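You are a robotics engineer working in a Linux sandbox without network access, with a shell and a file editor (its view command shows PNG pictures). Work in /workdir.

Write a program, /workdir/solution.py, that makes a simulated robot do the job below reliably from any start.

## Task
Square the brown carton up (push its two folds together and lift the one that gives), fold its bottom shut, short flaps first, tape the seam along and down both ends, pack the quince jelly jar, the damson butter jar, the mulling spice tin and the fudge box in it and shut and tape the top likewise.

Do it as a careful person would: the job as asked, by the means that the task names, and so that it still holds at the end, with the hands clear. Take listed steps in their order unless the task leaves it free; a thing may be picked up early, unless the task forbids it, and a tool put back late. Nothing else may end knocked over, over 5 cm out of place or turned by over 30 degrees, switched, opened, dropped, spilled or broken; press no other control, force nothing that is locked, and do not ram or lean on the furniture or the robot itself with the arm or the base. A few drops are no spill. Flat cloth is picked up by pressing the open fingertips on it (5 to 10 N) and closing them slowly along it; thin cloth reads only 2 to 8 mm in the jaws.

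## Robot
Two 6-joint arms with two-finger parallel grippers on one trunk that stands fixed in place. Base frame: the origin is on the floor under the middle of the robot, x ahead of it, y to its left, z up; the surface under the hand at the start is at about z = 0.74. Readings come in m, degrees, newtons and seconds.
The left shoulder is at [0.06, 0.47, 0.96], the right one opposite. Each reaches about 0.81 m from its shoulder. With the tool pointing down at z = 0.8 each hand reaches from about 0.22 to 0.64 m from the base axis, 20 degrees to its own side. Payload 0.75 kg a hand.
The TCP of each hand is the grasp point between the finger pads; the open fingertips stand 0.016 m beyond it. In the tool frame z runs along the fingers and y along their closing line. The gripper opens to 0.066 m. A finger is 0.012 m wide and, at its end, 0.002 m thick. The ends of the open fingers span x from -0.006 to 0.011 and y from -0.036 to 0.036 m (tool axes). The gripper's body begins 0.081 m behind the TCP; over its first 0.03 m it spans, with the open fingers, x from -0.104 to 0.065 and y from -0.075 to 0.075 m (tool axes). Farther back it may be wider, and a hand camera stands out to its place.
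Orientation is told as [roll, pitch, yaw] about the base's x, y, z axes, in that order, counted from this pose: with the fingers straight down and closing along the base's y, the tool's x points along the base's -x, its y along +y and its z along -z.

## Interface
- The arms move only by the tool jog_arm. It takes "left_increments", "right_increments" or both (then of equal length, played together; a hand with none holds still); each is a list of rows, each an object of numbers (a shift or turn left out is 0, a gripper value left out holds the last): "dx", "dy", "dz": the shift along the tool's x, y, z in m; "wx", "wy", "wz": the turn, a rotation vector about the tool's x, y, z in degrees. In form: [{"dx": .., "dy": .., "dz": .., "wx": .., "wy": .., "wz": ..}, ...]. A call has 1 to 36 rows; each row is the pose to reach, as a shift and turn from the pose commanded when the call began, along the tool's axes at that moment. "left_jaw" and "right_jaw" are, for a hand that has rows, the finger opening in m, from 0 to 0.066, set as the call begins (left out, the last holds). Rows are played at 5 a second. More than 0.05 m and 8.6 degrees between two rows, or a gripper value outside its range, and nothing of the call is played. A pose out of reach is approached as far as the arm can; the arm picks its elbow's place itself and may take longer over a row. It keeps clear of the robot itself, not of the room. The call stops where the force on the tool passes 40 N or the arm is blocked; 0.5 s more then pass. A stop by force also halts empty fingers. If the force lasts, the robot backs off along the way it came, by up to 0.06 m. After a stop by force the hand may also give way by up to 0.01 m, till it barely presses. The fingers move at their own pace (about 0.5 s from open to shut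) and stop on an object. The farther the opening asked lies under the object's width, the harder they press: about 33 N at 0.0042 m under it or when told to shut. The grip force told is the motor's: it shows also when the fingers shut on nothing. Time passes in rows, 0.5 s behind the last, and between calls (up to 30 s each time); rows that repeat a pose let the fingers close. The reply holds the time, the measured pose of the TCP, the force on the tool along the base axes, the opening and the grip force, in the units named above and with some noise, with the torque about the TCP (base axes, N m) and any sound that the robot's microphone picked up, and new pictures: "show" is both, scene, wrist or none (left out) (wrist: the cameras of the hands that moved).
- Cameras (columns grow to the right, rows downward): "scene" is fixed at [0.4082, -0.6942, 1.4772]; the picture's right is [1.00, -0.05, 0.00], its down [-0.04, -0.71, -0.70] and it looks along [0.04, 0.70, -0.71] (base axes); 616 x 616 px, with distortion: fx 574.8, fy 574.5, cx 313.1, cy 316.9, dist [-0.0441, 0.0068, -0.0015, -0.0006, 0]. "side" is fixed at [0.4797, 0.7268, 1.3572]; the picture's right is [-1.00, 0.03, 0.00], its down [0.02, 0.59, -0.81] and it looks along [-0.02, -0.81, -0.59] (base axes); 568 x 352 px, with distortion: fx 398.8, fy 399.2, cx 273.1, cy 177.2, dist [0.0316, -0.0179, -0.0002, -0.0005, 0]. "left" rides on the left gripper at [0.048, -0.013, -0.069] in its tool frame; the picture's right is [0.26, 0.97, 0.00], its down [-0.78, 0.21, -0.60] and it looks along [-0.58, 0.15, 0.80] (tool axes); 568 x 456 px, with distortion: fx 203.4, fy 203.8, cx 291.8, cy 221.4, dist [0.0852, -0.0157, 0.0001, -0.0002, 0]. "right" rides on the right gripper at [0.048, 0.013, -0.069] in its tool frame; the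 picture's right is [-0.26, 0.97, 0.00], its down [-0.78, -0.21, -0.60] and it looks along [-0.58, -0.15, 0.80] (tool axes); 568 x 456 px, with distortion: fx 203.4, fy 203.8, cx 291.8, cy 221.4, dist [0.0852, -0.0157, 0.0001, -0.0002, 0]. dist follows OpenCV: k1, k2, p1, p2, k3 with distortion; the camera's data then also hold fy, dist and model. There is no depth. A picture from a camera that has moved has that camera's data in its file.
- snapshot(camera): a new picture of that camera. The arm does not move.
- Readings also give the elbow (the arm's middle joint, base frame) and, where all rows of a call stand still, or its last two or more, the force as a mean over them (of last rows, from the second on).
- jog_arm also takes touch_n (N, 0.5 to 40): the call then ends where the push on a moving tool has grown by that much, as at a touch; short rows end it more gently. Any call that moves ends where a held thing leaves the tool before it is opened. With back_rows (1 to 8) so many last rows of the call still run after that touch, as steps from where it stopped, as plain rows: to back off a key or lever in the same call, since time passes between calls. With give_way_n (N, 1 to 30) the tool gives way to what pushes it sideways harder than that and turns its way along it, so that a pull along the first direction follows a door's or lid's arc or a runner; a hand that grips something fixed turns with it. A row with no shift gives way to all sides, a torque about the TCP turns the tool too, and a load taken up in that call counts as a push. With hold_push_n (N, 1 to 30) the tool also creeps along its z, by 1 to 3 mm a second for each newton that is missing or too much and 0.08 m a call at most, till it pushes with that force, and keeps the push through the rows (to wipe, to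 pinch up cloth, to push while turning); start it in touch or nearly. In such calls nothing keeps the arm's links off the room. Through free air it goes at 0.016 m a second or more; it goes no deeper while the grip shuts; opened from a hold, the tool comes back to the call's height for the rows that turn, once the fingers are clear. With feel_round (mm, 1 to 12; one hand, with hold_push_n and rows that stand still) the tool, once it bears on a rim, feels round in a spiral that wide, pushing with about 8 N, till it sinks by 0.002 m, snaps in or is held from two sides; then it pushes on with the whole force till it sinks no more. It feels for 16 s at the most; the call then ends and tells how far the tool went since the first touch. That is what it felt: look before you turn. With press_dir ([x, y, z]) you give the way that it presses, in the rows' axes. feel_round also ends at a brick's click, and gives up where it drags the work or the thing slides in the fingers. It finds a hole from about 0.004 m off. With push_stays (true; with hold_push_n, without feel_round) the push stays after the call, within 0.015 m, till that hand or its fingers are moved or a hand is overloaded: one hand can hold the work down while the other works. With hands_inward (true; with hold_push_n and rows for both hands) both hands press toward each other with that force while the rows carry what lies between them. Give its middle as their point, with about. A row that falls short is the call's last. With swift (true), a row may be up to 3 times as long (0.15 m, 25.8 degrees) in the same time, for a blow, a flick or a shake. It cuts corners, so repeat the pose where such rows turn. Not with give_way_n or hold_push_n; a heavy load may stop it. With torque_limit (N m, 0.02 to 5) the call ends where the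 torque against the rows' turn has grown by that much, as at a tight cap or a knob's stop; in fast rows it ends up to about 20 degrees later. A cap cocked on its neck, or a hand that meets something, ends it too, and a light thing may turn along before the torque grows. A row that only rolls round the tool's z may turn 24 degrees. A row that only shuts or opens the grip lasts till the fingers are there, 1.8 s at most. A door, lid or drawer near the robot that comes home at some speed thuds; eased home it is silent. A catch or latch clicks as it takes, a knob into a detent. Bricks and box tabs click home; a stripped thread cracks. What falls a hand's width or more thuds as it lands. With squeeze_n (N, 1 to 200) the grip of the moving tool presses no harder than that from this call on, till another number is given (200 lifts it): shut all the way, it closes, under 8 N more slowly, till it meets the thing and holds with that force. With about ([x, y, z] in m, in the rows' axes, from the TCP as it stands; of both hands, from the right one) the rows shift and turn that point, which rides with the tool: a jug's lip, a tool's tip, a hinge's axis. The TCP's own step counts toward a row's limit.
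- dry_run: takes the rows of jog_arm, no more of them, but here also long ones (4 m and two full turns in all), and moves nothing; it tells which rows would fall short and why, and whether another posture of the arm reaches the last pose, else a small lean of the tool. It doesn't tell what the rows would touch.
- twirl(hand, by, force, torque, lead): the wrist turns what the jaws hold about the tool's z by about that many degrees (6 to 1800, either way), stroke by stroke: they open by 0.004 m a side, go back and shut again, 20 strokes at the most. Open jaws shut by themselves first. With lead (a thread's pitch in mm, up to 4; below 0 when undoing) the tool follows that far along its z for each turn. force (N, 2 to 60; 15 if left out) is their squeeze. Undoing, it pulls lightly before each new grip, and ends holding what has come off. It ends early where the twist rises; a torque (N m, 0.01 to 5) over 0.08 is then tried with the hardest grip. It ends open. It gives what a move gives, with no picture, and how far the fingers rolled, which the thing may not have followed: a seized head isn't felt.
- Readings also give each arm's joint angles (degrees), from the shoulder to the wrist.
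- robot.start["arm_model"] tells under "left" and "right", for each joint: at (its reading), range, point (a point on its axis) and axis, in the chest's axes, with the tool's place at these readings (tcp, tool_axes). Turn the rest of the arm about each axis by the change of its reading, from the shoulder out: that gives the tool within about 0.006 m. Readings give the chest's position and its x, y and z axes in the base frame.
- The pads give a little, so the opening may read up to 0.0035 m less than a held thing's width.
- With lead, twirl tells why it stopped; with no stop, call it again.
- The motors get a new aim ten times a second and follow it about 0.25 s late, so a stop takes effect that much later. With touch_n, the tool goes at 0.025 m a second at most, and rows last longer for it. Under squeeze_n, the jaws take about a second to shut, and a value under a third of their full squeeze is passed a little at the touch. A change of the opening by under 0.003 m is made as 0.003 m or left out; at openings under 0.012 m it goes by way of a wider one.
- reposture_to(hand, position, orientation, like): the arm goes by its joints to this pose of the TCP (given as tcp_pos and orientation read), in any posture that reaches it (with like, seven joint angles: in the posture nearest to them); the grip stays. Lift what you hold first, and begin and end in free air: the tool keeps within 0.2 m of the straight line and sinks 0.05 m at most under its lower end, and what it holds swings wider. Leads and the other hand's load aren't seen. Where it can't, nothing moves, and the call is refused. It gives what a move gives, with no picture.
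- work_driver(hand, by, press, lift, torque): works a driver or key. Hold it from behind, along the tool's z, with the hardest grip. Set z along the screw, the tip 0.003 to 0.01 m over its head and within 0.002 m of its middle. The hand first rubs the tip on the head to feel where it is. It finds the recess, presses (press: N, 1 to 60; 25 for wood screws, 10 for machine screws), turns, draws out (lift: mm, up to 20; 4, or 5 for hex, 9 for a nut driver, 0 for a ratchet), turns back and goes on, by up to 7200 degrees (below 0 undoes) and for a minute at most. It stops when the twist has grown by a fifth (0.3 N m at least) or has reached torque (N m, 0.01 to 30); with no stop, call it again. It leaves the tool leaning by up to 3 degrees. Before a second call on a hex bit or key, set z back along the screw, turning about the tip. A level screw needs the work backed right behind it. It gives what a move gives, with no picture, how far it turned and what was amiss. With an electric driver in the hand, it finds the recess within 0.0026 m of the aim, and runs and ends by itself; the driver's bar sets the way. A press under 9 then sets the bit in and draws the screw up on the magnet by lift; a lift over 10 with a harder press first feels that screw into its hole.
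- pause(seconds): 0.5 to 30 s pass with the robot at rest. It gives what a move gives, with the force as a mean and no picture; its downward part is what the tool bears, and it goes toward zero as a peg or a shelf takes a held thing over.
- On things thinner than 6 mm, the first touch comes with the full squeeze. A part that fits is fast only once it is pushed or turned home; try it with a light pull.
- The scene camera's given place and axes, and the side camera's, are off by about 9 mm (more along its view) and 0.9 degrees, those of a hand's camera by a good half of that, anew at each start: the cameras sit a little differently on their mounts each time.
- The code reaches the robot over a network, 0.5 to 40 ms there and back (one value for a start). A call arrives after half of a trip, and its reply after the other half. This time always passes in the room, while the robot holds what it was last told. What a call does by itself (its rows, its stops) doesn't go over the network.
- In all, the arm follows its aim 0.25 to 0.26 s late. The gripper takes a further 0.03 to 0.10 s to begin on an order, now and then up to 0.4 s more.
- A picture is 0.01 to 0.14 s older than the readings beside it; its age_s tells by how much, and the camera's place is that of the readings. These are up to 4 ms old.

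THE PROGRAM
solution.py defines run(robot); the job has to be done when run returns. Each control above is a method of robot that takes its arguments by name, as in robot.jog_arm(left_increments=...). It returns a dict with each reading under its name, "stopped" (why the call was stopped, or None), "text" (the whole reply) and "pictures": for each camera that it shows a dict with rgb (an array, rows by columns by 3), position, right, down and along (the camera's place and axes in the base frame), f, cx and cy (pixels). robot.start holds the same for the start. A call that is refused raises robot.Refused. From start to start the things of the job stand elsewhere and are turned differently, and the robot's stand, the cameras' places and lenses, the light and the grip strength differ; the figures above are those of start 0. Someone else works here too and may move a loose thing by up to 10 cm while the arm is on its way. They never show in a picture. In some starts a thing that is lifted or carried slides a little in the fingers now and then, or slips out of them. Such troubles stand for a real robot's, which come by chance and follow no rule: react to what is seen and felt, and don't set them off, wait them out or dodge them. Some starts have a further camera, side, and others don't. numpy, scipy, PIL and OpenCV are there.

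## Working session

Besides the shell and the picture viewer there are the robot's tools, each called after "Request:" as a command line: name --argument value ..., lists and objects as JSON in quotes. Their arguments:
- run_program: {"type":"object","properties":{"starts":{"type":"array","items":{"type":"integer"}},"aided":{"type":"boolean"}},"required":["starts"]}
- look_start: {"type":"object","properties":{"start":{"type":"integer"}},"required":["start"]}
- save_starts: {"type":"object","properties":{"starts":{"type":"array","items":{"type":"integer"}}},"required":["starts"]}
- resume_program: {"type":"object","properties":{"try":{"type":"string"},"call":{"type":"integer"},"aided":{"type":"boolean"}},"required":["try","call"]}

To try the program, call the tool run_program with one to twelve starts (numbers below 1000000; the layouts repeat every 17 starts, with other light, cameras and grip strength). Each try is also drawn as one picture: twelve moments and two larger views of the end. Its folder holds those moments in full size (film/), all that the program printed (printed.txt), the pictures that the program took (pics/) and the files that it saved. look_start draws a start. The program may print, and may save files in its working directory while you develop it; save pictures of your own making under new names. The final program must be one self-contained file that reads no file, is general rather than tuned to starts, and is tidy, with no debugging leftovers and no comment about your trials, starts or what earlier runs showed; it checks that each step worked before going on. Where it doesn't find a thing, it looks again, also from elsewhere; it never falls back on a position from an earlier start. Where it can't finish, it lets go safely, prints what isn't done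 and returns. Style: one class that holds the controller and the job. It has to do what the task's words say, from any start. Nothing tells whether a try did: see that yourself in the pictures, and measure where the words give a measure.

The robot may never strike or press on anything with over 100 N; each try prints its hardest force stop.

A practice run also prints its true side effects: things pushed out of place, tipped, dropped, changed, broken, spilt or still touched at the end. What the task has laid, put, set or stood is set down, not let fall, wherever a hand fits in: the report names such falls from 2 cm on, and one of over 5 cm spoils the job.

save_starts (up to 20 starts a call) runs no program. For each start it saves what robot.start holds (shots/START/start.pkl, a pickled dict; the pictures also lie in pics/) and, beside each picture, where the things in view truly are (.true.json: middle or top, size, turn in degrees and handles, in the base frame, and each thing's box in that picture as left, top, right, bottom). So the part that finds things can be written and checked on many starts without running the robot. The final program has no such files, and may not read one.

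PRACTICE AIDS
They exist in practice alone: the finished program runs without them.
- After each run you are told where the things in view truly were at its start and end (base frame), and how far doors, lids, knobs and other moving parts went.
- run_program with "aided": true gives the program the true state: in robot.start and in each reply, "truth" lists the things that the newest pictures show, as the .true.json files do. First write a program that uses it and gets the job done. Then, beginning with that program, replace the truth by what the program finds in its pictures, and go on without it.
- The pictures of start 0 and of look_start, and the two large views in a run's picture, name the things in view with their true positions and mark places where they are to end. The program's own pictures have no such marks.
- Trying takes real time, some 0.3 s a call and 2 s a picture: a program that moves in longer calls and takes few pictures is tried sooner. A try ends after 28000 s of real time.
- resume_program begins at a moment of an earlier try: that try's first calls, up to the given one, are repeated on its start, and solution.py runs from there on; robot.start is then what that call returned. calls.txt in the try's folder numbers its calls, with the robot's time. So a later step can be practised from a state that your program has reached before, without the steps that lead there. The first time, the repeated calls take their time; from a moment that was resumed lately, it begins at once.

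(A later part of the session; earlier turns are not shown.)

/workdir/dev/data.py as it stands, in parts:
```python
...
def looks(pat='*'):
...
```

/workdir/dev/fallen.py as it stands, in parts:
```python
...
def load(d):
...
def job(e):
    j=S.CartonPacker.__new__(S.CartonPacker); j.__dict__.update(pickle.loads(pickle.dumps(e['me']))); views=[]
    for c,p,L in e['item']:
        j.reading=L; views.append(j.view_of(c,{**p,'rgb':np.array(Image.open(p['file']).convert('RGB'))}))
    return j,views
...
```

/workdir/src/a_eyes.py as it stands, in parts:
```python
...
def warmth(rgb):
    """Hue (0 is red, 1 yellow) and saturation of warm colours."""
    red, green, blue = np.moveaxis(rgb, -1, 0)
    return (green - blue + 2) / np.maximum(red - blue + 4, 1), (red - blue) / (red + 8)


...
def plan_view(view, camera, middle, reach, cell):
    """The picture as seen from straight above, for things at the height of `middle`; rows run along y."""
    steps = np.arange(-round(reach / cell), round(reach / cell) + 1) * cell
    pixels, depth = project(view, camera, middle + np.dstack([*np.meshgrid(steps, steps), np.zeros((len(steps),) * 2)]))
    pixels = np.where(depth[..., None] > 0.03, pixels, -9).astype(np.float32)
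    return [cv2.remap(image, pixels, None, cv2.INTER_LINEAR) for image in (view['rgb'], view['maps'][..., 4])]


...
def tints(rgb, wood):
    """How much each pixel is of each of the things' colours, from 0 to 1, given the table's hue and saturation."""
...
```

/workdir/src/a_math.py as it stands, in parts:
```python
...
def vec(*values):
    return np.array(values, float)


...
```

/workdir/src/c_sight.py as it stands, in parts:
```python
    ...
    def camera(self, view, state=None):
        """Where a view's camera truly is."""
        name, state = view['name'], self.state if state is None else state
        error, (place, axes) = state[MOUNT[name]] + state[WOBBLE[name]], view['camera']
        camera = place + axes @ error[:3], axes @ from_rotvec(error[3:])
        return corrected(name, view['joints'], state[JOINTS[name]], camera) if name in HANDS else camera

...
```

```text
truly, at the start (base frame, m): brown carton middle [0.37, -0.09, 0.742], turned -90.0 degrees; quince jelly jar middle [0.442, 0.271, 0.784], turned 91.0 degrees; brown carton inside top [0.325, -0.09, 0.818], turned -90.0 degrees; damson butter jar middle [0.45, 0.36, 0.784], turned 91.0 degrees; mulling spice tin middle [0.542, 0.262, 0.773], turned 77.0 degrees; fudge box middle [0.55, 0.351, 0.766], turned 88.0 degrees; brown carton left wall middle [0.37, -0.055, 0.748], turned to 2.0 degrees (shut 90.0, open 0.0); brown carton left bottom flap middle [0.285, -0.055, 0.748], turned to 0.0 degrees (shut 90.0, open 0.0); brown carton front bottom flap middle [0.281, -0.09, 0.742], turned to 0.0 degrees (shut 90.0, open 0.0); brown carton left top flap middle [0.455, -0.055, 0.748], turned to 0.0 degrees (shut 90.0, open 0.0); brown carton front top flap middle [0.459, -0.09, 0.742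], turned to 0.0 degrees (shut 90.0, open 0.0); brown carton back wall middle [0.37, -0.24, 0.751], turned to 178.0 degrees (shut 90.0, open 0.0); brown carton back bottom flap middle [0.281, -0.24, 0.751], turned to 0.0 degrees (shut 90.0, open 0.0); preserves board middle [0.496, 0.311, 0.744], turned 85.0 degrees; brown carton back top flap middle [0.459, -0.24, 0.751], turned to 0.0 degrees (shut 90.0, open 0.0); carton leaflet middle [0.7, -0.033, 0.873], turned -72.0 degrees
truly, at the end (base frame, m): brown carton middle [0.346, -0.132, 0.792], turned 180.0 degrees; quince jelly jar middle [0.442, 0.271, 0.784], turned 91.0 degrees; brown carton inside top [0.347, -0.055, 0.748], turned 180.0 degrees; damson butter jar middle [0.45, 0.36, 0.784], turned 91.0 degrees; mulling spice tin middle [0.541, 0.216, 0.774], turned -173.0 degrees; fudge box middle [0.407, -0.075, 0.765], turned -2.0 degrees; brown carton front top flap middle [0.346, -0.163, 0.865], turned to -54.8 degrees (shut 90.0, open 0.0); preserves board middle [0.496, 0.311, 0.744], turned 85.0 degrees; brown carton right top flap middle [0.232, -0.055, 0.877], turned to -0.0 degrees (shut 90.0, open 0.0); brown carton left top flap middle [0.456, -0.056, 0.877], turned to 0.0 degrees (shut 90.0, open 0.0); brown carton back top flap middle [0.342, 0.052, 0.866], turned to -53.5 degrees (shut 90.0, open 0.0); brown carton front bottom flap middle [0.347, -0.094, 0.742], turned to 90.2 degrees (shut 90.0, open 0.0); brown carton right wall middle [0.232, -0.055, 0.792], turned to 87.7 degrees (shut 90.0, open 0.0); brown carton left wall middle [0.456, -0.056, 0.792], turned to 87.7 degrees (shut 90.0, open 0.0); brown carton back wall middle [0.342, 0.021, 0.792], turned to 92.3 degrees (shut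 90.0, open 0.0); carton leaflet middle [0.7, -0.033, 0.873], turned -72.0 degrees
truly, parts that move: brown carton left wall turns from 90 (shut) to 0 (open) degrees: 2 at the start, 2 to 135 on the way, 87.7 at the end; brown carton left bottom flap turns from 90 (shut) to 0 (open) degrees: 0 at the start, 0 to 105.5 on the way, 89.9 at the end; brown carton front bottom flap turns from 90 (shut) to 0 (open) degrees: 0 at the start, -5 to 90.3 on the way, 90.2 at the end; brown carton left top flap turns from 90 (shut) to 0 (open) degrees: 0 at the start, 0 to 0 on the way, 0 at the end; brown carton front top flap turns from 90 (shut) to 0 (open) degrees: 0 at the start, -109.8 to 5.5 on the way, -54.8 at the end; brown carton back wall turns from 90 (shut) to 0 (open) degrees: 178 at the start, 45 to 178 on the way, 92.3 at the end; brown carton back bottom flap turns from 90 (shut) to 0 (open) degrees: 0 at the start, -1.5 to 90.3 on the way, 90.2 at the end; brown carton back top flap turns from 90 (shut) to 0 (open) degrees: 0 at the start, -107.4 to 2.4 on the way, -53.5 at the end
Trying again, as the fallen spice tin is no longer under the hand
Trying again, as the fallen spice tin is no longer under the hand
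Trying again, as the fallen spice tin is no longer under the hand
Trying again, as the fallen spice tin is no longer under the hand

start 424: the program ran to its end; ended at 714 s after 595 calls; force stops 0; side effects: fudge box was let fall 2 cm into its place; picture: runs/096_start424/film.png
truly, at the start (base frame, m): brown carton middle [0.37, -0.19, 0.742], turned -90.0 degrees; quince jelly jar middle [0.45, 0.175, 0.784], turned -84.0 degrees; brown carton inside top [0.325, -0.19, 0.818], turned -90.0 degrees; damson butter jar middle [0.45, 0.085, 0.784], turned -84.0 degrees; mulling spice tin middle [0.35, 0.175, 0.773], turned -98.0 degrees; fudge box middle [0.35, 0.085, 0.766], turned -87.0 degrees; preserves board middle [0.4, 0.13, 0.744], turned -90.0 degrees; brown carton left bottom flap middle [0.285, -0.155, 0.748], turned to 0.0 degrees (shut 90.0, open 0.0); brown carton left wall middle [0.37, -0.155, 0.748], turned to 2.0 degrees (shut 90.0, open 0.0); brown carton front bottom flap middle [0.281, -0.19, 0.742], turned to 0.0 degrees (shut 90.0, open 0.0); brown carton left top flap middle [0.455, -0.155, 0.748], turned to 0.0 degrees (shut 90.0, open 0.0); brown carton back bottom flap middle [0.281, -0.34, 0.751], turned to 0.0 degrees (shut 90.0, open 0.0); brown carton back wall middle [0.37, -0.34, 0.751], turned to 178.0 degrees (shut 90.0, open 0.0); brown carton front top flap middle [0.459, -0.19, 0.742], turned to 0.0 degrees (shut 90.0, open 0.0); brown carton right bottom flap middle [0.285, -0.375, 0.744], turned to -0.0 degrees (shut 90.0, open 0.0); brown carton right wall middle [0.37, -0.375, 0.744], turned to 2.0 degrees (shut 90.0, open 0.0)
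truly, at the end (base frame, m): brown carton middle [0.352, -0.433, 0.796], turned -180.0 degrees; quince jelly jar middle [0.346, -0.326, 0.78], turned 14.0 degrees; damson butter jar middle [0.451, 0.086, 0.784], turned -89.0 degrees; mulling spice tin middle [0.355, -0.397, 0.771], turned -174.0 degrees; fudge box middle [0.42, -0.366, 0.767], turned -176.0 degrees; brown carton front top flap middle [0.352, -0.464, 0.868], turned to -56.2 degrees (shut 90.0, open 0.0); brown carton back top flap middle [0.349, -0.247, 0.864], turned to -54.5 degrees (shut 90.0, open 0.0); brown carton left top flap middle [0.462, -0.354, 0.879], turned to 0.5 degrees (shut 90.0, open 0.0); brown carton right top flap middle [0.239, -0.356, 0.879], turned to -0.0 degrees (shut 90.0, open 0.0); red tape gun middle [0.46, -0.604, 0.769], turned -10.0 degrees; brown carton front bottom flap middle [0.352, -0.396, 0.743], turned to 88.8 degrees (shut 90.0, open 0.0); brown carton left wall middle [0.463, -0.356, 0.794], turned to 89.4 degrees (shut 90.0, open 0.0); brown carton right wall middle [0.239, -0.357, 0.794], turned to 89.4 degrees (shut 90.0, open 0.0); preserves board middle [0.4, 0.13, 0.744], turned -90.0 degrees; brown carton back wall middle [0.35, -0.28, 0.792], turned to 90.6 degrees (shut 90.0, open 0.0); brown carton left bottom flap middle [0.425, -0.357, 0.747], turned to 89.8 degrees (shut 90.0, open 0.0)
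truly, parts that move: brown carton left bottom flap turns from 90 (shut) to 0 (open) degrees: 0 at the start, 0 to 106.2 on the way, 89.8 at the end; brown carton left wall turns from 90 (shut) to 0 (open) degrees: 2 at the start, 2 to 135 on the way, 89.4 at the end; brown carton front bottom flap turns from 90 (shut) to 0 (open) degrees: 0 at the start, -5.3 to 90.3 on the way, 88.8 at the end; brown carton left top flap turns from 90 (shut) to 0 (open) degrees: 0 at the start, 0 to 0.5 on the way, 0.5 at the end; brown carton back bottom flap turns from 90 (shut) to 0 (open) degrees: 0 at the start, -1.5 to 90.3 on the way, 90.1 at the end; brown carton back wall turns from 90 (shut) to 0 (open) degrees: 178 at the start, 45 to 178 on the way, 90.6 at the end; brown carton front top flap turns from 90 (shut) to 0 (open) degrees: 0 at the start, -114.1 to 5.3 on the way, -56.2 at the end; brown carton right bottom flap turns from 90 (shut) to 0 (open) degrees: -0 at the start, -0 to 109 on the way, 89.8 at the end
Trying again, as the fallen damson jar is not to be seen
```

```bash
cd /workdir/runs; for s in 096_start415 096_start419; do echo "## $s"; awk 'index($0,"=== 9")==1{p=1} index($0,"=== 10")==1{p=0} p' $s/out.txt | grep -E "^---|lie#[0-9]*  fud|BAD lie|RETRY|FAILED|packed#|refine#|grasp|pick:.*w=[0-5]" | sed -E 's/t=[0-9.]+ S\([^|]*//; s/\[ +/[/g; s/ +/ /g' | cut -c1-140 | head -34; done
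```

```text
## 096_start415
--- tip fudge box call=254
 grasp fudge box -18 0.0 room 15
 refine#39 fud[448 293]ERR[-4 3]2 1.16
 grasp fudge box -12 0.0 room 15
 refine#40 fud[448 293]ERR[-4 3]2 1.31
 refine#41 fud[447 294]ERR[-5 4]-1 1.04
[271] pick:1812 |l e=[0 0 -1] F=[0 0 7] w=50
[272] pick:1813 |l e=[0 0 -5] F=[-1 0 -10] w=50 fud[452 292 926]t0
 lie#45 fud[448 262]ERR[-3 3]3 y168 1.64 fal[446 266]ERR[-5 7]3 y348 0.66 TRUE [0.451, 0.259, 0.766] 0 165.0 [0.748, 0.784]
--- tip fudge box call=285
 grasp fudge box -102 0.0 room 8
 refine#46 fud[449 261]ERR[-2 2]2 1.87
 grasp fudge box -104 0.0 room 8
 refine#47 fud[449 263]ERR[-2 4]0 1.10
 refine#48 fud[448 261]ERR[-3 2]2 1.68
[302] pick:1812 |l e=[-1 0 -3] F=[-7 4 4] w=49
[303] pick:1813 |l e=[-2 1 -5] F=[-2 1 -9] w=49 fud[449 259 928]t0
 lie#52 fud[449 284]ERR[-2 2]4 y60 1.61 fal[443 288]ERR[-8 6]-8 y48 0.69 TRUE [0.451, 0.282, 0.766] 0 -124.0 [0.748, 0.784]
 grasp fudge box -30 0.0 room 20
 refine#53 fud[448 285]ERR[-3 3]-0 1.08
 grasp fudge box -34 0.0 room 18
 refine#54 fud[447 286]ERR[-4 4]-0 0.96
 refine#55 fud[449 284]ERR[-2 2]-0 0.54
 RETRY the fudge box is no longer under the hand
 lie#59 fud[448 285]ERR[-3 3]4 y60 1.64 fal[442 287]ERR[-9 5]-8 y48 0.67 TRUE [0.451, 0.282, 0.766] 0 -124.0 [0.748, 0.784]
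 grasp fudge box -30 0.0 room 20
 refine#60 fud[449 285]ERR[-2 3]1 1.34
 grasp fudge box -33 0.0 room 19
 refine#61 fud[447 285]ERR[-4 3]-0 0.99
 refine#62 fud[448 284]ERR[-3 2]-0 0.52
 RETRY the fudge box is no longer under the hand
 lie#66 fud[448 285]ERR[-3 3]4 y60 1.65 fal[442 287]ERR[-9 5]-8 y48 0.67 TRUE [0.451, 0.282, 0.766] 0 -124.0 [0.748, 0.784]
 grasp fudge box -30 0.0 room 20
 refine#67 fud[449 285]ERR[-2 3]-0 1.08
## 096_start419
--- tip fudge box call=267
 grasp fudge box 78 0.0 room 16
 refine#47 fud[345 417]ERR[-6 -1]-0 1.84
 grasp fudge box -98 0.0 room 16
 refine#48 fud[347 416]ERR[-4 -2]-0 1.65
 refine#49 fud[347 416]ERR[-4 -2]-0 1.62
[284] pick:1812 |l e=[0 1 0] F=[0 0 7] w=49
[285] pick:1813 |l e=[0 1 -3] F=[0 0 -10] w=49 fud[351 418 927]t1
 lie#53 fud[481 275]ERR[-3 -1]-6 y60 0.80 fal[465 283]ERR[-19 7]-6 y60 0.53 TRUE [0.484, 0.276, 0.763] 7 -114.0 [0.74, 0.786]
--- tip fudge box call=298
 grasp fudge box -30 0.01 room 20
 refine#54 fud[486 274]ERR[2 -2]0 1.74
 grasp fudge box -24 0.0 room 16
 refine#55 fud[486 273]ERR[2 -3]0 1.81
 refine#56 fud[486 273]ERR[2 -3]0 1.71
[315] pick:1812 |l e=[-1 0 0] F=[0 -1 5] w=49 fud[484 276 763]t7
[316] pick:1813 |l e=[-1 1 -5] F=[0 1 -9] w=49 fud[485 278 920]t6
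 lie#60 fud[493 276]ERR[-4 -3]-1 y72 1.25 fal[477 278]ERR[-20 -1]-1 y72 0.61 TRUE [0.497, 0.279, 0.762] 6 -107.0 [0.74, 0.784]
 grasp fudge box -18 0.0 room 20
 refine#61 fud[498 276]ERR[1 -3]-1 1.75
 grasp fudge box -18 0.0 room 20
 refine#62 fud[498 276]ERR[1 -3]-1 1.78
 refine#63 fud[498 276]ERR[1 -3]-1 1.74
[346] pick:1812 |l e=[9 6 14] F=[-5 2 8] w=0
 RETRY the fudge box is not in the jaws
 lie#67 fud[485 268]ERR[-11 -3]4 y84 1.17 fal[473 268]ERR[-23 -3]4 y84 0.69 TRUE [0.496, 0.271, 0.758] 0 -100.0 [0.74, 0.776]
 grasp fudge box -6 0.0 room 16
 refine#68 fud[493 269]ERR[-3 -2]-0 1.78
 grasp fudge box -10 0.0 room 20
 refine#69 fud[492 269]ERR[-4 -2]-0 1.85
 refine#70 fud[492 269]ERR[-4 -2]-0 1.82
[373] pick:1812 |l e=[9 3 13] F=[-5 0 8] w=0
 RETRY the fudge box is not in the jaws
 lie#74 fud[490 274]ERR[-8 -2]4 y84 1.12 fal[476 274]ERR[-22 -2]4 y264 0.56 TRUE [0.498, 0.276, 0.758] 0 -100.0 [0.74, 0.776]
```

```bash
cd /workdir/runs; awk 'index($0,"=== 4")==1{p=1} p' 096_start417/out.txt | sed -E 's/t=[0-9.]+ S\([^|]*//; s/\[ +/[/g; s/ +/ /g' | cut -c1-190 | head -32; cd ../src; sed -n '/def gun_grip/,/def lay_tape/p' d_job.py
```

```text
=== 4 fetch the tape gun call=137 t=154.6 W=262
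[138] take_gun:1466 |r e=[1 0 0] F=[-10 8 -1] w=66
 refine#16 tap[413 -631]ERR[1 -3]-0 1.57
[141] take_gun:1469 |r e=[2 0 3] F=[3 -2 6] w=66
[142] take_gun:1470 |r e=[1 0 1] F=[4 -2 6] w=66
[143] take_gun:1471 |r e=[-1 1 -1] F=[1 -2 7] w=22
[144] take_gun:1472 |r e=[-1 -2 -3] F=[-15 6 -3] w=22 G[0.485, -0.609, 0.869] y16.0 t49
[145] take_gun:1473 |r e=[-1 -2 -2] F=[-11 4 -3] w=22 G[0.486, -0.608, 0.869] y16.0 t49
[146] take_gun:1475 |r e=[0 1 -1] F=[0 0 -12] w=22 G[0.487, -0.606, 0.941] y15.0 t49
 seat#17 [0. -0. -2. 0. 0. 0.] G[0.487, -0.606, 0.941] y15.0 t49
=== 5 tape the seam call=147 t=175.4 W=293
[149] stroke:1512 |l e=[3 -6 45] F=[-2 5 15] w=66
[149] stroke:1512 |r e=[0 0 0] F=[-4 1 -2] w=0
 RETRY the tape gun slipped out of the fingers
[150] back_off:1048 |r e=[0 0 4] F=[1 0 -8] w=66
[151] back_off:1050 |r e=[0 0 6] F=[0 0 -8] w=66
 see#18 ag[4 64 -4 0] 2.2s [378 -126] A-23 sk0 fl[91 91 91 91] ERR[-4 0 -1 1][1 1 1 5]
[157] take_gun:1466 |r e=[2 0 1] F=[-1 1 3] w=66 G[0.35, -0.665, 0.789] y25.0 t90
 refine#19 tap[343 -669]ERR[-7 -4]-6 0.52
 refine#20 tap[343 -669]ERR[-7 -4]-6 0.52
 RETRY the tape gun is not to be seen
[162] drop_gun_grip:1485 |r e=[1 0 0] F=[-1 0 3] w=66 G[0.35, -0.665, 0.789] y25.0 t90
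[163] back_off:1048 |r e=[1 0 0] F=[-2 2 2] w=66 G[0.35, -0.665, 0.789] y25.0 t90
[164] back_off:1050 |r e=[-1 -1 -3] F=[1 0 -9] w=66 G[0.35, -0.665, 0.789] y25.0 t90
[165] take_gun:1466 |r e=[2 -1 1] F=[1 0 7] w=66 G[0.35, -0.665, 0.789] y25.0 t90
 refine#21 tap[343 -668]ERR[-7 -3]-7 0.51
 refine#22 tap[343 -669]ERR[-7 -4]-6 0.53
 RETRY the tape gun is not to be seen
[170] drop_gun_grip:1485 |r e=[2 0 -1] F=[0 0 5] w=66 G[0.35, -0.665, 0.789] y25.0 t90
[171] back_off:1048 |r e=[1 0 -1] F=[0 1 5] w=66 G[0.35, -0.665, 0.789] y25.0 t90
[172] back_off:1050 |r e=[1 -2 -2] F=[0 0 -8] w=66
[173] take_gun:1466 |r e=[0 -1 2] F=[1 -1 6] w=66 G[0.35, -0.665, 0.789] y25.0 t90
    def gun_grip(self, droop, height=0.0):
        """The right hand's pose on the gun at its resting place, the handle lifted so that the head droops."""
        middle, yaw = self.gun
        head = vec(0.15, 0, -0.025)
        point = middle + rot_z(yaw) @ (head + rot_y(droop) @ (GUN_GRIP - head))
        return point + vec(0, 0, height - TCP_TO_TIP), aim(yaw, 0, 180)

    def gun_pose(self, a, h, tilt, b=0.0, yaw=0):
        """The right hand's pose for the roller's middle at a, b, h, the handle tilted toward the near end."""
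        gun = rot_z(self.turn + yaw) @ rot_y(-tilt) @ np.array([[0, 1, 0], [0, 0, -1], [-1, 0, 0]])
        middle, seated = gun_in_hand(self.gun_seat)
        axes = gun @ seated.T
        return self.at(a, b + self.aside, h) - gun @ GUN_ROLLER - axes @ middle, axes

    def roller(self):
        """The roller's a, b and h."""
        (point, axes), (middle, seated) = self.pose('right'), gun_in_hand(self.gun_seat)
        return (point + axes @ (middle + seated @ GUN_ROLLER) - self.at(0, self.aside, 0)) @ rot_z(self.turn)

    def find_gun(self):
        self.look_twice(lambda: self.see_gun(self.gun[0][:2], 0.13), 'tape gun')

    def over_gun(self):
        point, axes = self.gun_grip(0, 0.16)
        return point + rot_z(self.gun[1]) @ vec(0.025, 0, 0), lean(self.gun[1], 8, axes)

    def suit_gun_to_wrist(self):
        """The wrist has a dead sector; there the jaws turn the gun by a few degrees as they shut."""
        middle, yaw = self.gun
        grip = middle + rot_z(yaw) @ GUN_GRIP
        toward = np.degrees(np.arctan2(grip[1] - SHOULDER['right'][1], grip[0] - SHOULDER['right'][0]))
        if abs(yaw - toward) < 10:
            yaw = toward + (10 if yaw - toward > -3 else -10)
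        self.gun = grip - rot_z(yaw) @ GUN_GRIP, yaw

    def take_gun(self):
        self.suit_gun_to_wrist()
        self.move(right=self.over_gun(), right_jaw=OPEN, swing=True)
        self.find_gun()
        self.suit_gun_to_wrist()
        self.move(right=self.gun_grip(0, 0.07), swing=True)
        self.move(right=[self.gun_grip(0, 0.04), self.gun_grip(0)], step=0.018)
        self.take('right', 'tape gun', 0.015, 0.035, hold=4, squeeze_n=10)
        self.move(right=[self.gun_grip(droop) for droop in sweep(4, GUN_DROOP, 4)])
        self.grip('right', 0.0, squeeze_n=200)
        self.gun_lifted = True
        self.move(right=self.gun_grip(GUN_DROOP, 0.07))
        self.see_gun_in_hand()

    def fetch_gun(self):
        self.retry(self.take_gun, self.drop_gun_grip)

    def drop_gun_grip(self):
        """After trouble the gun is laid down, to be taken afresh."""
        if self.gun_lifted:
            self.lay_gun_down()
        self.release('right', OPEN, squeeze_n=200)
        self.back_off('right')

    def lay_gun_down(self):
        if self.gun_lifted:
            self.move(right=self.gun_grip(GUN_DROOP, 0.09), swing=True)
            self.gun_lifted = False
            lowering = [self.gun_grip(droop) for droop in sweep(GUN_DROOP, 0, 5)]
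            self.move(right=[self.gun_grip(GUN_DROOP, 0.02)] + lowering, step=0.02)
        self.release('right', OPEN)

    def put_gun_back(self):
        self.retry(self.lay_gun_down, lambda: self.back_off('right'))
        self.move(right=[self.gun_grip(0, 0.07), self.over_gun()], swing=True)
        self.find_gun()

    def lay_tape(self):
```

```bash
cd /workdir/runs; for s in 096_start423 096_start424; do echo "## $s"; awk 'index($0,"=== 10")==1{p=1} p' $s/out.txt | grep -E "^---|lie#.*TRUE.*\] (90|89) |BAD lie|RETRY|FAILED|packed#|refine#[0-9]* *fal|Error" | sed -E 's/t=[0-9.]+ S\([^|]*//; s/\[ +/[/g; s/ +/ /g' | cut -c1-150 | head -12; done; tail -12 096_start424/out.txt | grep -i error; grep -h "packed#.*fudge\|=== 10" -B4 096_start424/out.txt | sed -E 's/t=[0-9.]+ S\([^|]*//' | cut -c1-150 | head -8
cd ../dev; cat > pic.py <<'E'
"pic.py run:look[:cam] ... -> /tmp/m.png"
import sys,pickle,glob,numpy as np
from PIL import Image
T=[]
for a in sys.argv[1:]:
    r,k,*c=a.split(':'); d='/workdir/runs/'+r; l=pickle.load(open(d+'/looks.pkl','rb'))[int(k)]; c=c[0] if c else next(iter(l['pics']))
    for f in sorted(glob.glob(f'{d}/pics/*_{c}.png')):
        im=Image.open(f).convert('RGB')
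        if int(np.array(im).sum())==l['pics'][c]['sum']: T.append(np.array(im.resize((426,342)))); break
while len(T)%3: T.append(T[0]*0)
Image.fromarray(np.vstack([np.hstack(T[i:i+3]) for i in range(0,len(T),3)])).save('/tmp/m.png')
E
python3 pic.py 096_start415:54 096_start415:55 096_start419:63 096_start417:19 096_start417:19:scene 096_start419:70
```

```text
## 096_start423
--- tip spice tin call=361
 refine#67 fal[538 210]ERR[-3 -6]-20 0.97
 refine#68 fal[534 213]ERR[-7 -3]-28 0.72
 refine#69 fal[529 216]ERR[-12 0]-36 0.48
 RETRY the fallen spice tin is no longer under the hand
 refine#74 fal[538 210]ERR[-3 -6]-14 0.95
 refine#75 fal[541 207]ERR[0 -9]-14 0.67
 refine#76 fal[542 212]ERR[1 -4]-7 0.58
 RETRY the fallen spice tin is no longer under the hand
 refine#81 fal[537 209]ERR[-4 -7]-16 0.98
 refine#82 fal[534 211]ERR[-7 -5]-24 0.76
 refine#83 fal[530 214]ERR[-11 -2]-31 0.55
## 096_start424
--- tip spice tin call=377
 lie#67 spi[398 -28]ERR[23 -177] y0 1.04 fal[400 -34]ERR[25 -183]78 y192 1.05 TRUE [0.375, 0.149, 0.774] 90 -66.0 [0.743, 0.805]
 BAD lie damson jar
 refine#69 fal[371 148]ERR[-4 -1]-2 1.03
 refine#70 fal[372 147]ERR[-3 -2]3 1.05
 refine#71 fal[373 146]ERR[-2 -3]-2 0.91
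 packed#74 fallen spice tin True
--- tip quince jar call=455
 lie#82 qui[338 -80]ERR[-27 -231] y0 0.76 fal[370 158]ERR[5 7]-6 y300 1.04 TRUE [0.365, 0.151, 0.775] 90 126.0 [0.738, 0.812]
 BAD lie damson jar
 refine#84 fal[365 153]ERR[0 2]-2 1.08
 refine#85 fal[367 154]ERR[2 3]0 1.18
    raise RuntimeError(f'a place is out of the {hand} arm\'s reach')
RuntimeError: a place is out of the left arm's reach
[368] place:1828 |l e=[0 1 0] F=[-8 17  0] w=50 fud[397 -50 834]t23
[369] place:1829 |l e=[-1  1  0] F=[-9 19  3] w=50 fud[396 -50 788]t24
[370] place:1833 |l e=[0 0 1] F=[-8 17  3] w=63
[371] place:1834 |l e=[-2  0 -4] F=[  9 -14  -2] w=63
   packed#59 fudge box True
[373] place:1837 |l e=[ 0 -1 -2] F=[  9 -12   2] w=63
   see#60 ag[49 74 50 48] 0.5s [344 -46] A5 sk-1 fl[  0 -56   0 -58] ERR[ 1 -1 -1 -1][ 0 -1  0 -1] fud[62 -6 19]t1
=== 10 pack the spice tin call=377 t=481.7 W=766
```

View /tmp/m.png

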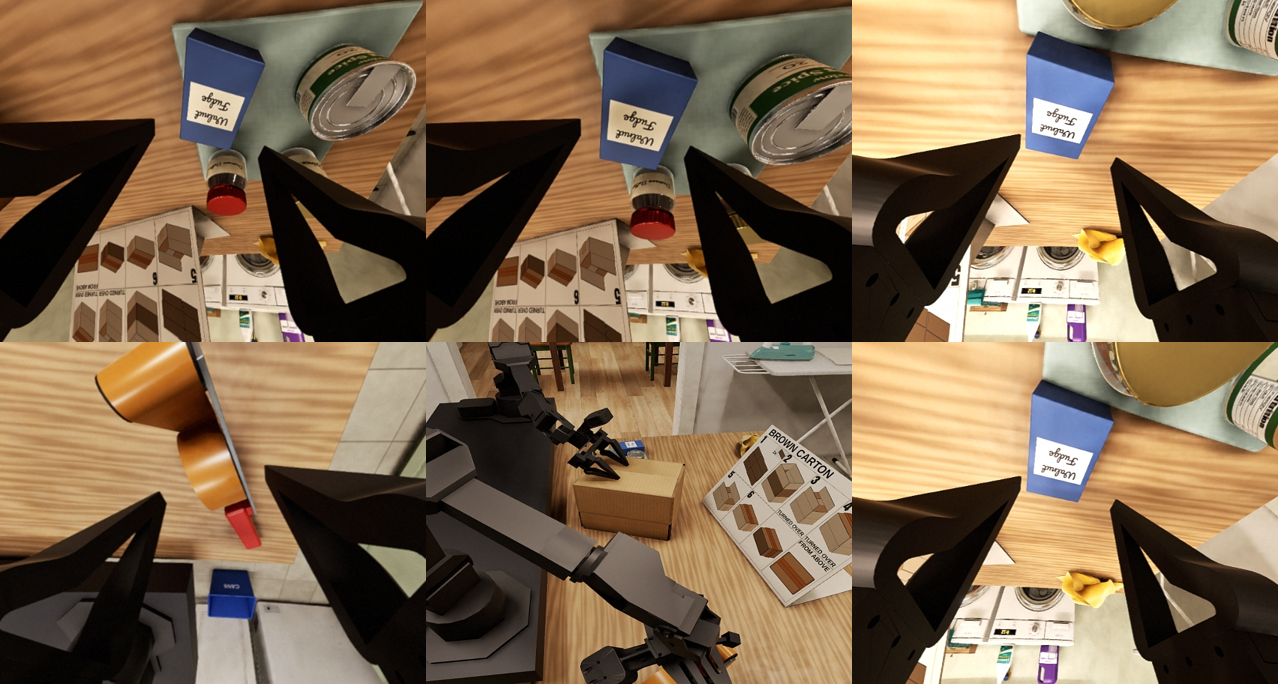

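```bash
cd /workdir/dev; python3 fallen.py "094_*" "095_*" "096_*"; sed -n '/    def view_of/,/^$/p' ../src/c_sight.py; sed -n '/^def plan_view/,/^$/p' ../src/a_eyes.py; cat > t1.py <<'E'
from fallen import *
E=pickle.load(open('fallen.pkl','rb')); T=[]
for e in E:
    if e['run']=='096_start415' and e['k'] in (48,54,55):
        j,v=job(e); x=v[0]; c=e['T']['fudge box']['centre']
        rgb,known=S.plan_view(x,j.camera(x),S.vec(*c[:2],.784),.06,.001); t=S.tints(rgb,x['wood'])
        print(e['k'],rgb[60,30],rgb[60,60],known.mean(),x['wood'])
        T.append(np.hstack([np.clip(rgb,0,255)]+[np.dstack([255*a]*3) for a in (t['blue'],t['white'],known)]))
Image.fromarray(np.uint8(np.vstack(T))).resize((968,726)).save('/tmp/m.png')
E
python3 t1.py
```

```text
889
    def view_of(self, name, picture):
        view = {**prepare(picture, self.gains[name], name not in HANDS), 'name': name}
        if name in HANDS:
            view.update(joints=self.read_joints(name), tool=self.read_pose(name))
        return view

def plan_view(view, camera, middle, reach, cell):
    """The picture as seen from straight above, for things at the height of `middle`; rows run along y."""
    steps = np.arange(-round(reach / cell), round(reach / cell) + 1) * cell
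    pixels, depth = project(view, camera, middle + np.dstack([*np.meshgrid(steps, steps), np.zeros((len(steps),) * 2)]))
    pixels = np.where(depth[..., None] > 0.03, pixels, -9).astype(np.float32)
    return [cv2.remap(image, pixels, None, cv2.INTER_LINEAR) for image in (view['rgb'], view['maps'][..., 4])]

48 [166.2209  130.36041 120.17274] [254.99998 254.99998 252.2522 ] 0.81148165 (np.float32(0.4513281), np.float32(0.55565983))
54 [ 72.6602   85.87752 127.93577] [238.82812 227.83105 193.8523 ] 0.71612436 (np.float32(0.47396418), np.float32(0.5370774))
55 [ 62.28609  73.65395 111.25429] [229.73343 205.28984 164.11725] 0.64293015 (np.float32(0.47476956), np.float32(0.53830326))
```

View /tmp/m.png

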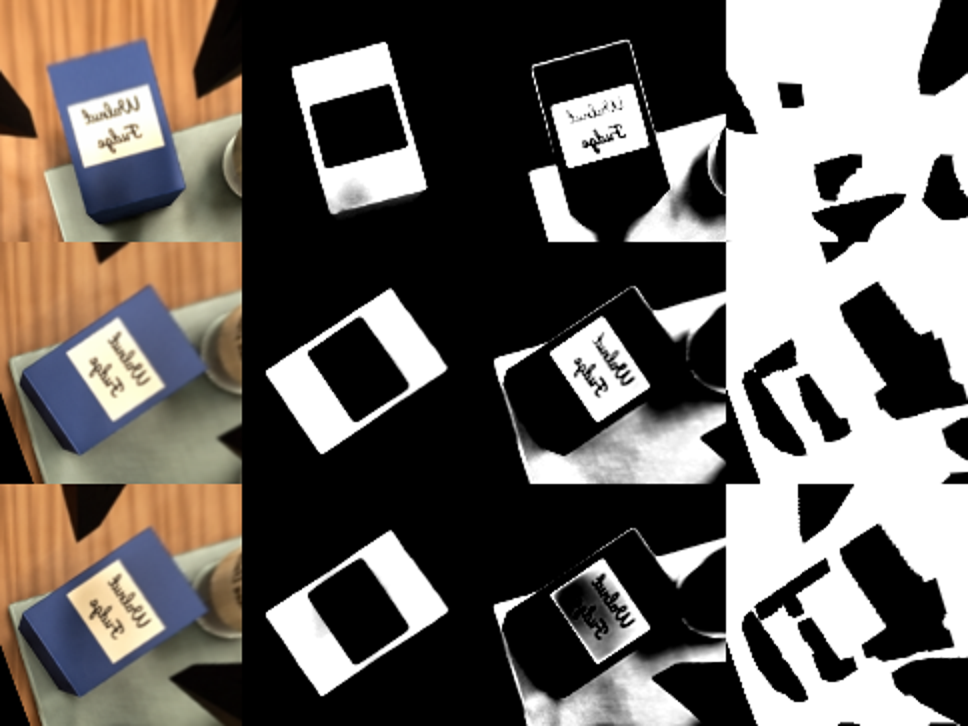

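```bash
cd /workdir/src; sed -n '/^def prepare/,/^$/p' a_eyes.py; sed -n '/^def above/,/^$/p' a_eyes.py a_math.py; sed -n '/def lay_tape/,/def on_far_wall/p' d_job.py; grep -n "^GUN_" a_math.py
```

```text
def prepare(picture, gain, fixed):
    """A picture without distortion, with maps of brightness, hue, saturation, card colour and what is not robot.

def above(value, least, span):
    return np.clip((value - least) / span, 0, 1)

    def lay_tape(self):
        self.retry(self.stroke, self.break_off_stroke, 4)
        self.lift_gun(left=[raised(self.goal['left'], 0.09), self.lookout('left')])
        if self.rips:
            raise RuntimeError('the tape has not parted')
        self.check_shut()

    def stroke(self):
        """Lays one strip: up the far wall, along the seam and down the near wall."""
        if not self.gun_lifted:
            self.fetch_gun()
        self.move(right=[self.gun_pose(0.13, 0.06, 14, -0.14), self.gun_pose(0.143, 0.045, 14)], swing=True)
        self.see_gun_in_hand()
        self.rips, self.aside = 0, 0.0
        self.tape_far_wall()
        self.tape_seam()
        self.tape_near_wall()

    def lift_gun(self, **other_hand):
        """Takes the gun off the carton and aside, which parts a tape that is not yet cut."""
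        a, _, h = self.roller()
        a, tilt = (-0.16, 38) if a < -0.11 else (0.143 if a > 0.11 else a, 14)
        self.move(right=self.gun_pose(a, h + 0.015, tilt), step=0.012)
        self.move(right=[self.gun_pose(a, 0.07, tilt), self.gun_pose(-0.02, 0.08, 15, -0.17)], **other_hand)

    def break_off_stroke(self):
        if self.gun_lifted:
            self.lift_gun()
        else:
            self.back_off('right')
        self.find_carton(shear=1.5)

    def on_far_wall(self, a, h, tilt):
45:GUN_MIDDLE_HEIGHT = TABLE + 0.029
46:GUN_GRIP = np.array([-0.05, -0.0165, -0.006])
47:GUN_ROLLER = np.array([0.1415, -0.05, 0.0])
48:GUN_DROOP = 48
49:GUN_SEAT = np.array([0.006, 0.001, 0.0035, 0, 0, 0])
51:GUN_WEIGHT_CENTRE = np.array([0.06, -0.02, 0.04])
```

```bash
cd /workdir/src; sed -n '/^def prepare/,/^def /p' a_eyes.py | head -40; grep -l "tape gun slipped\|gun is not" ../runs/0[5-9]*/printed.txt ../runs/0[5-9]*/out.txt 2>/dev/null | sed 's/.*runs.//; s/\/.*//' | sort -u | tr '\n' ' '; echo; ls -d ../runs/0[5-9]* | wc -l
```

```text
def prepare(picture, gain, fixed):
    """A picture without distortion, with maps of brightness, hue, saturation, card colour and what is not robot.

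    Card turns pale yellow where it is overexposed, and the fixed cameras see the arms' lit faces.
    """
    focal, middle = vec(picture['f'], picture.get('fy', picture['f'])), vec(picture['cx'], picture['cy'])
    lens = np.array([[focal[0], 0, middle[0]], [0, focal[1], middle[1]], [0, 0, 1]])
    rgb = cv2.undistort(np.ascontiguousarray(picture['rgb']), lens, np.array(picture.get('dist', np.zeros(5)), float))
    rgb = cv2.GaussianBlur(np.minimum(gain * rgb.astype(np.float32), 255), (0, 0), 0.7)
    soft = cv2.GaussianBlur(rgb, (0, 0), 1.0)
    red, (hue, saturation) = soft[..., 0], warmth(soft)
    wood = (np.abs(hue - 0.55) < 0.25) & (saturation > 0.15) & (red > 90)
    card = (hue > 0.35) & ((hue < 0.79) | (red > 246)) & (saturation > 0.27 - 0.13 * above(red, 190, 56)) & (red > 24)
    grey = max(100, np.median(soft[card][:, 2])) if fixed and card.any() else 100
    robot = ((red < grey) & (saturation < 0.3) & (saturation > -0.7)) | (red < 24)
    robot = cv2.dilate(cv2.morphologyEx(robot.astype(np.uint8), cv2.MORPH_OPEN, np.ones((7, 7))), np.ones((7, 7)))
    shades = np.log(rgb + 14) @ np.float32([[0.33, 1, 1], [0.34, -2, 0], [0.33, 1, -1]])
    left, _, right = np.linalg.svd(np.array([picture['right'], picture['down'], picture['along']], float).T)
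    return {'rgb': rgb, 'focal': focal, 'middle': middle,
            'camera': (np.array(picture['position'], float), left @ right),
            'maps': np.dstack([shades, card, 1 - robot]).astype(np.float32),
            'wood': (np.median(hue[wood]), np.median(saturation[wood])) if wood.any() else (0.57, 0.4)}


def outline_places():
062_start120 062_start130 074_start404 096_start417 
271
```

```bash
cd /workdir/runs; awk 'index($0,"--- tip quince")==1{p=1} p' 096_start424/out.txt | grep -E "^---|^===|lie#|BAD|RETRY|goods#|shift_side" | sed -E 's/t=[0-9.]+ S\(([^)]*)\)[^|]*/\1 /; s/\[ +/[/g; s/ +/ /g' | cut -c1-150 | head -26; sed -n '/def shift_sideways/,/^$/p' ../src/d_job.py; cd ../dev; python3 - <<'E'
import sys; sys.argv=['x']
from fallen import *
import cv2
R=[]
for d in sorted(glob.glob('/workdir/runs/09[23]_*')):
    fs=sorted(glob.glob(d+'/pics/*_left.png')+glob.glob(d+'/pics/*_right.png'))[4:70:5]
    for f in fs:
        rgb=cv2.GaussianBlur(np.float32(Image.open(f).convert('RGB')),(0,0),1.2); red=rgb[...,0]; sat=S.warmth(rgb)[1]
        m=cv2.morphologyEx(np.uint8((red>24)&(red<100)&(sat>-.7)&(sat<-.45)),cv2.MORPH_OPEN,np.ones((7,7))); R.append((int(m.sum()),f,m))
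R.sort(key=lambda x:-x[0]); T=[]; seen=set()
for n,f,m in R:
    if f[:27] in seen: continue
    seen.add(f[:27]); a=np.array(Image.open(f).convert('RGB')); a[m>0]=(255,0,255); T.append(cv2.resize(a,(284,228)))
    if len(T)==4: break
print([x[0] for x in R[:40:4]],len(R)); Image.fromarray(np.hstack(T)).save('/tmp/m.png')
E
```

```text
--- tip quince jar call=455
 lie#82 qui[338 -80]ERR[-27 -231] y0 0.76 fal[370 158]ERR[5 7]-6 y300 1.04 TRUE [0.365, 0.151, 0.775] 90 126.0 [0.738, 0.812]
 goods#82 fal[414 -76]ERR[-36 -161]0 0.83 qui[338 -80]ERR[-27 -231] 0.76
 goods#82 fal[414 -76]ERR[-36 -161]0 0.83 fal[370 158]ERR[5 7]-6 1.04
 lie#82 dam[345 136]ERR[-105 51] y0 0.80 fal[363 154]ERR[-87 69]24 y300 0.85 TRUE [0.45, 0.085, 0.784] 0 -84.0 [0.748, 0.82]
 goods#82 fal[371 158]ERR[6 7]-6 1.03 dam[449 86]ERR[-1 1] 0.62
 goods#82 fal[371 158]ERR[6 7]-6 1.03 fal[413 -76]ERR[-37 -161]0 0.82
 BAD lie damson jar
 goods#82 fal[413 -76]ERR[-37 -161]0 0.82 fal[371 158]ERR[6 7]-6 1.03
[487] shift_sideways:1748 348,-53,792 |r e=[1 0 0] F=[-1 -2 4] w=66 spi[350 -91 770]t90 qui[365 151 775]t90
[488] shift_sideways:1750 348,-154,792 |r e=[1 1 -1] F=[9 9 -5] w=66 spi[352 -193 770]t90 qui[365 151 775]t90
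[489] shift_sideways:1751 348,-154,792 |r e=[0 1 -1] F=[12 0 -2] w=66 spi[352 -194 770]t90 qui[365 151 775]t90
[548] shift_sideways:1748 348,-154,792 |r e=[2 -2 0] F=[-8 -3 7] w=66 spi[352 -194 770]t90 qui[403 134 907]t2
[549] shift_sideways:1750 350,-50,796 |r e=[2 -1 0] F=[-8 -6 6] w=66 spi[353 -91 771]t88 qui[404 134 908]t3
[550] shift_sideways:1751 350,-52,792 |r e=[1 -1 -2] F=[0 0 -8] w=66 spi[353 -92 770]t90 qui[404 134 909]t3
=== 12 pack the damson jar call=569 t=689.9 W=1110
[570] shift_sideways:1748 350,-50,796 |r e=[1 0 2] F=[3 2 5] w=66 spi[353 -90 771]t88
[571] shift_sideways:1750 351,-358,792 |r e=[1 2 1] F=[7 4 -6] w=66 spi[355 -398 770]t90
[572] shift_sideways:1751 351,-356,796 |r e=[0 0 -2] F=[-8 6 -2] w=66 spi[355 -397 771]t88
 RETRY the fallen damson jar is not to be seen
=== FAILED ~~~~~^^^^^^^^^^^^^^^^^^^^^^^^^^^^^^^^^^^^^^^^^^^^^^^^^^^^^^^^^^^^^^^^^^^^^^^^^^^^^
    def shift_sideways(self, least, most):
        """Pushes the upright carton left, or hooks it right, with the right hand's open fingers at its right wall."""
        if least <= self.centre[1] <= most:
            return
        pushing = self.centre[1] < least
        way_in = (((0.1, 0.02, 35), (0.075, -0.02, 30), (0.012, -0.045, 27)) if pushing
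                  else ((-0.03, 0.06, 70), (-0.03, -0.022, 75)))
        self.move(right=[self.clamp('right', *pose, 0) for pose in way_in], right_jaw=OPEN)
        self.turn, self.centre = 0, vec(self.centre[0], least + 0.008 if pushing else most - 0.008)
        self.move(right=self.clamp('right', 0 if pushing else -0.004, *way_in[-1][1:], 0), step=0.014)
        self.move(right=[self.clamp('right', *pose, 0) for pose in way_in[::-1] + ((0.1, 0.12, 45),)])
        self.find_carton(shear=1)

[6999, 1222, 605, 223, 0, 0, 0, 0, 0, 0] 336
```

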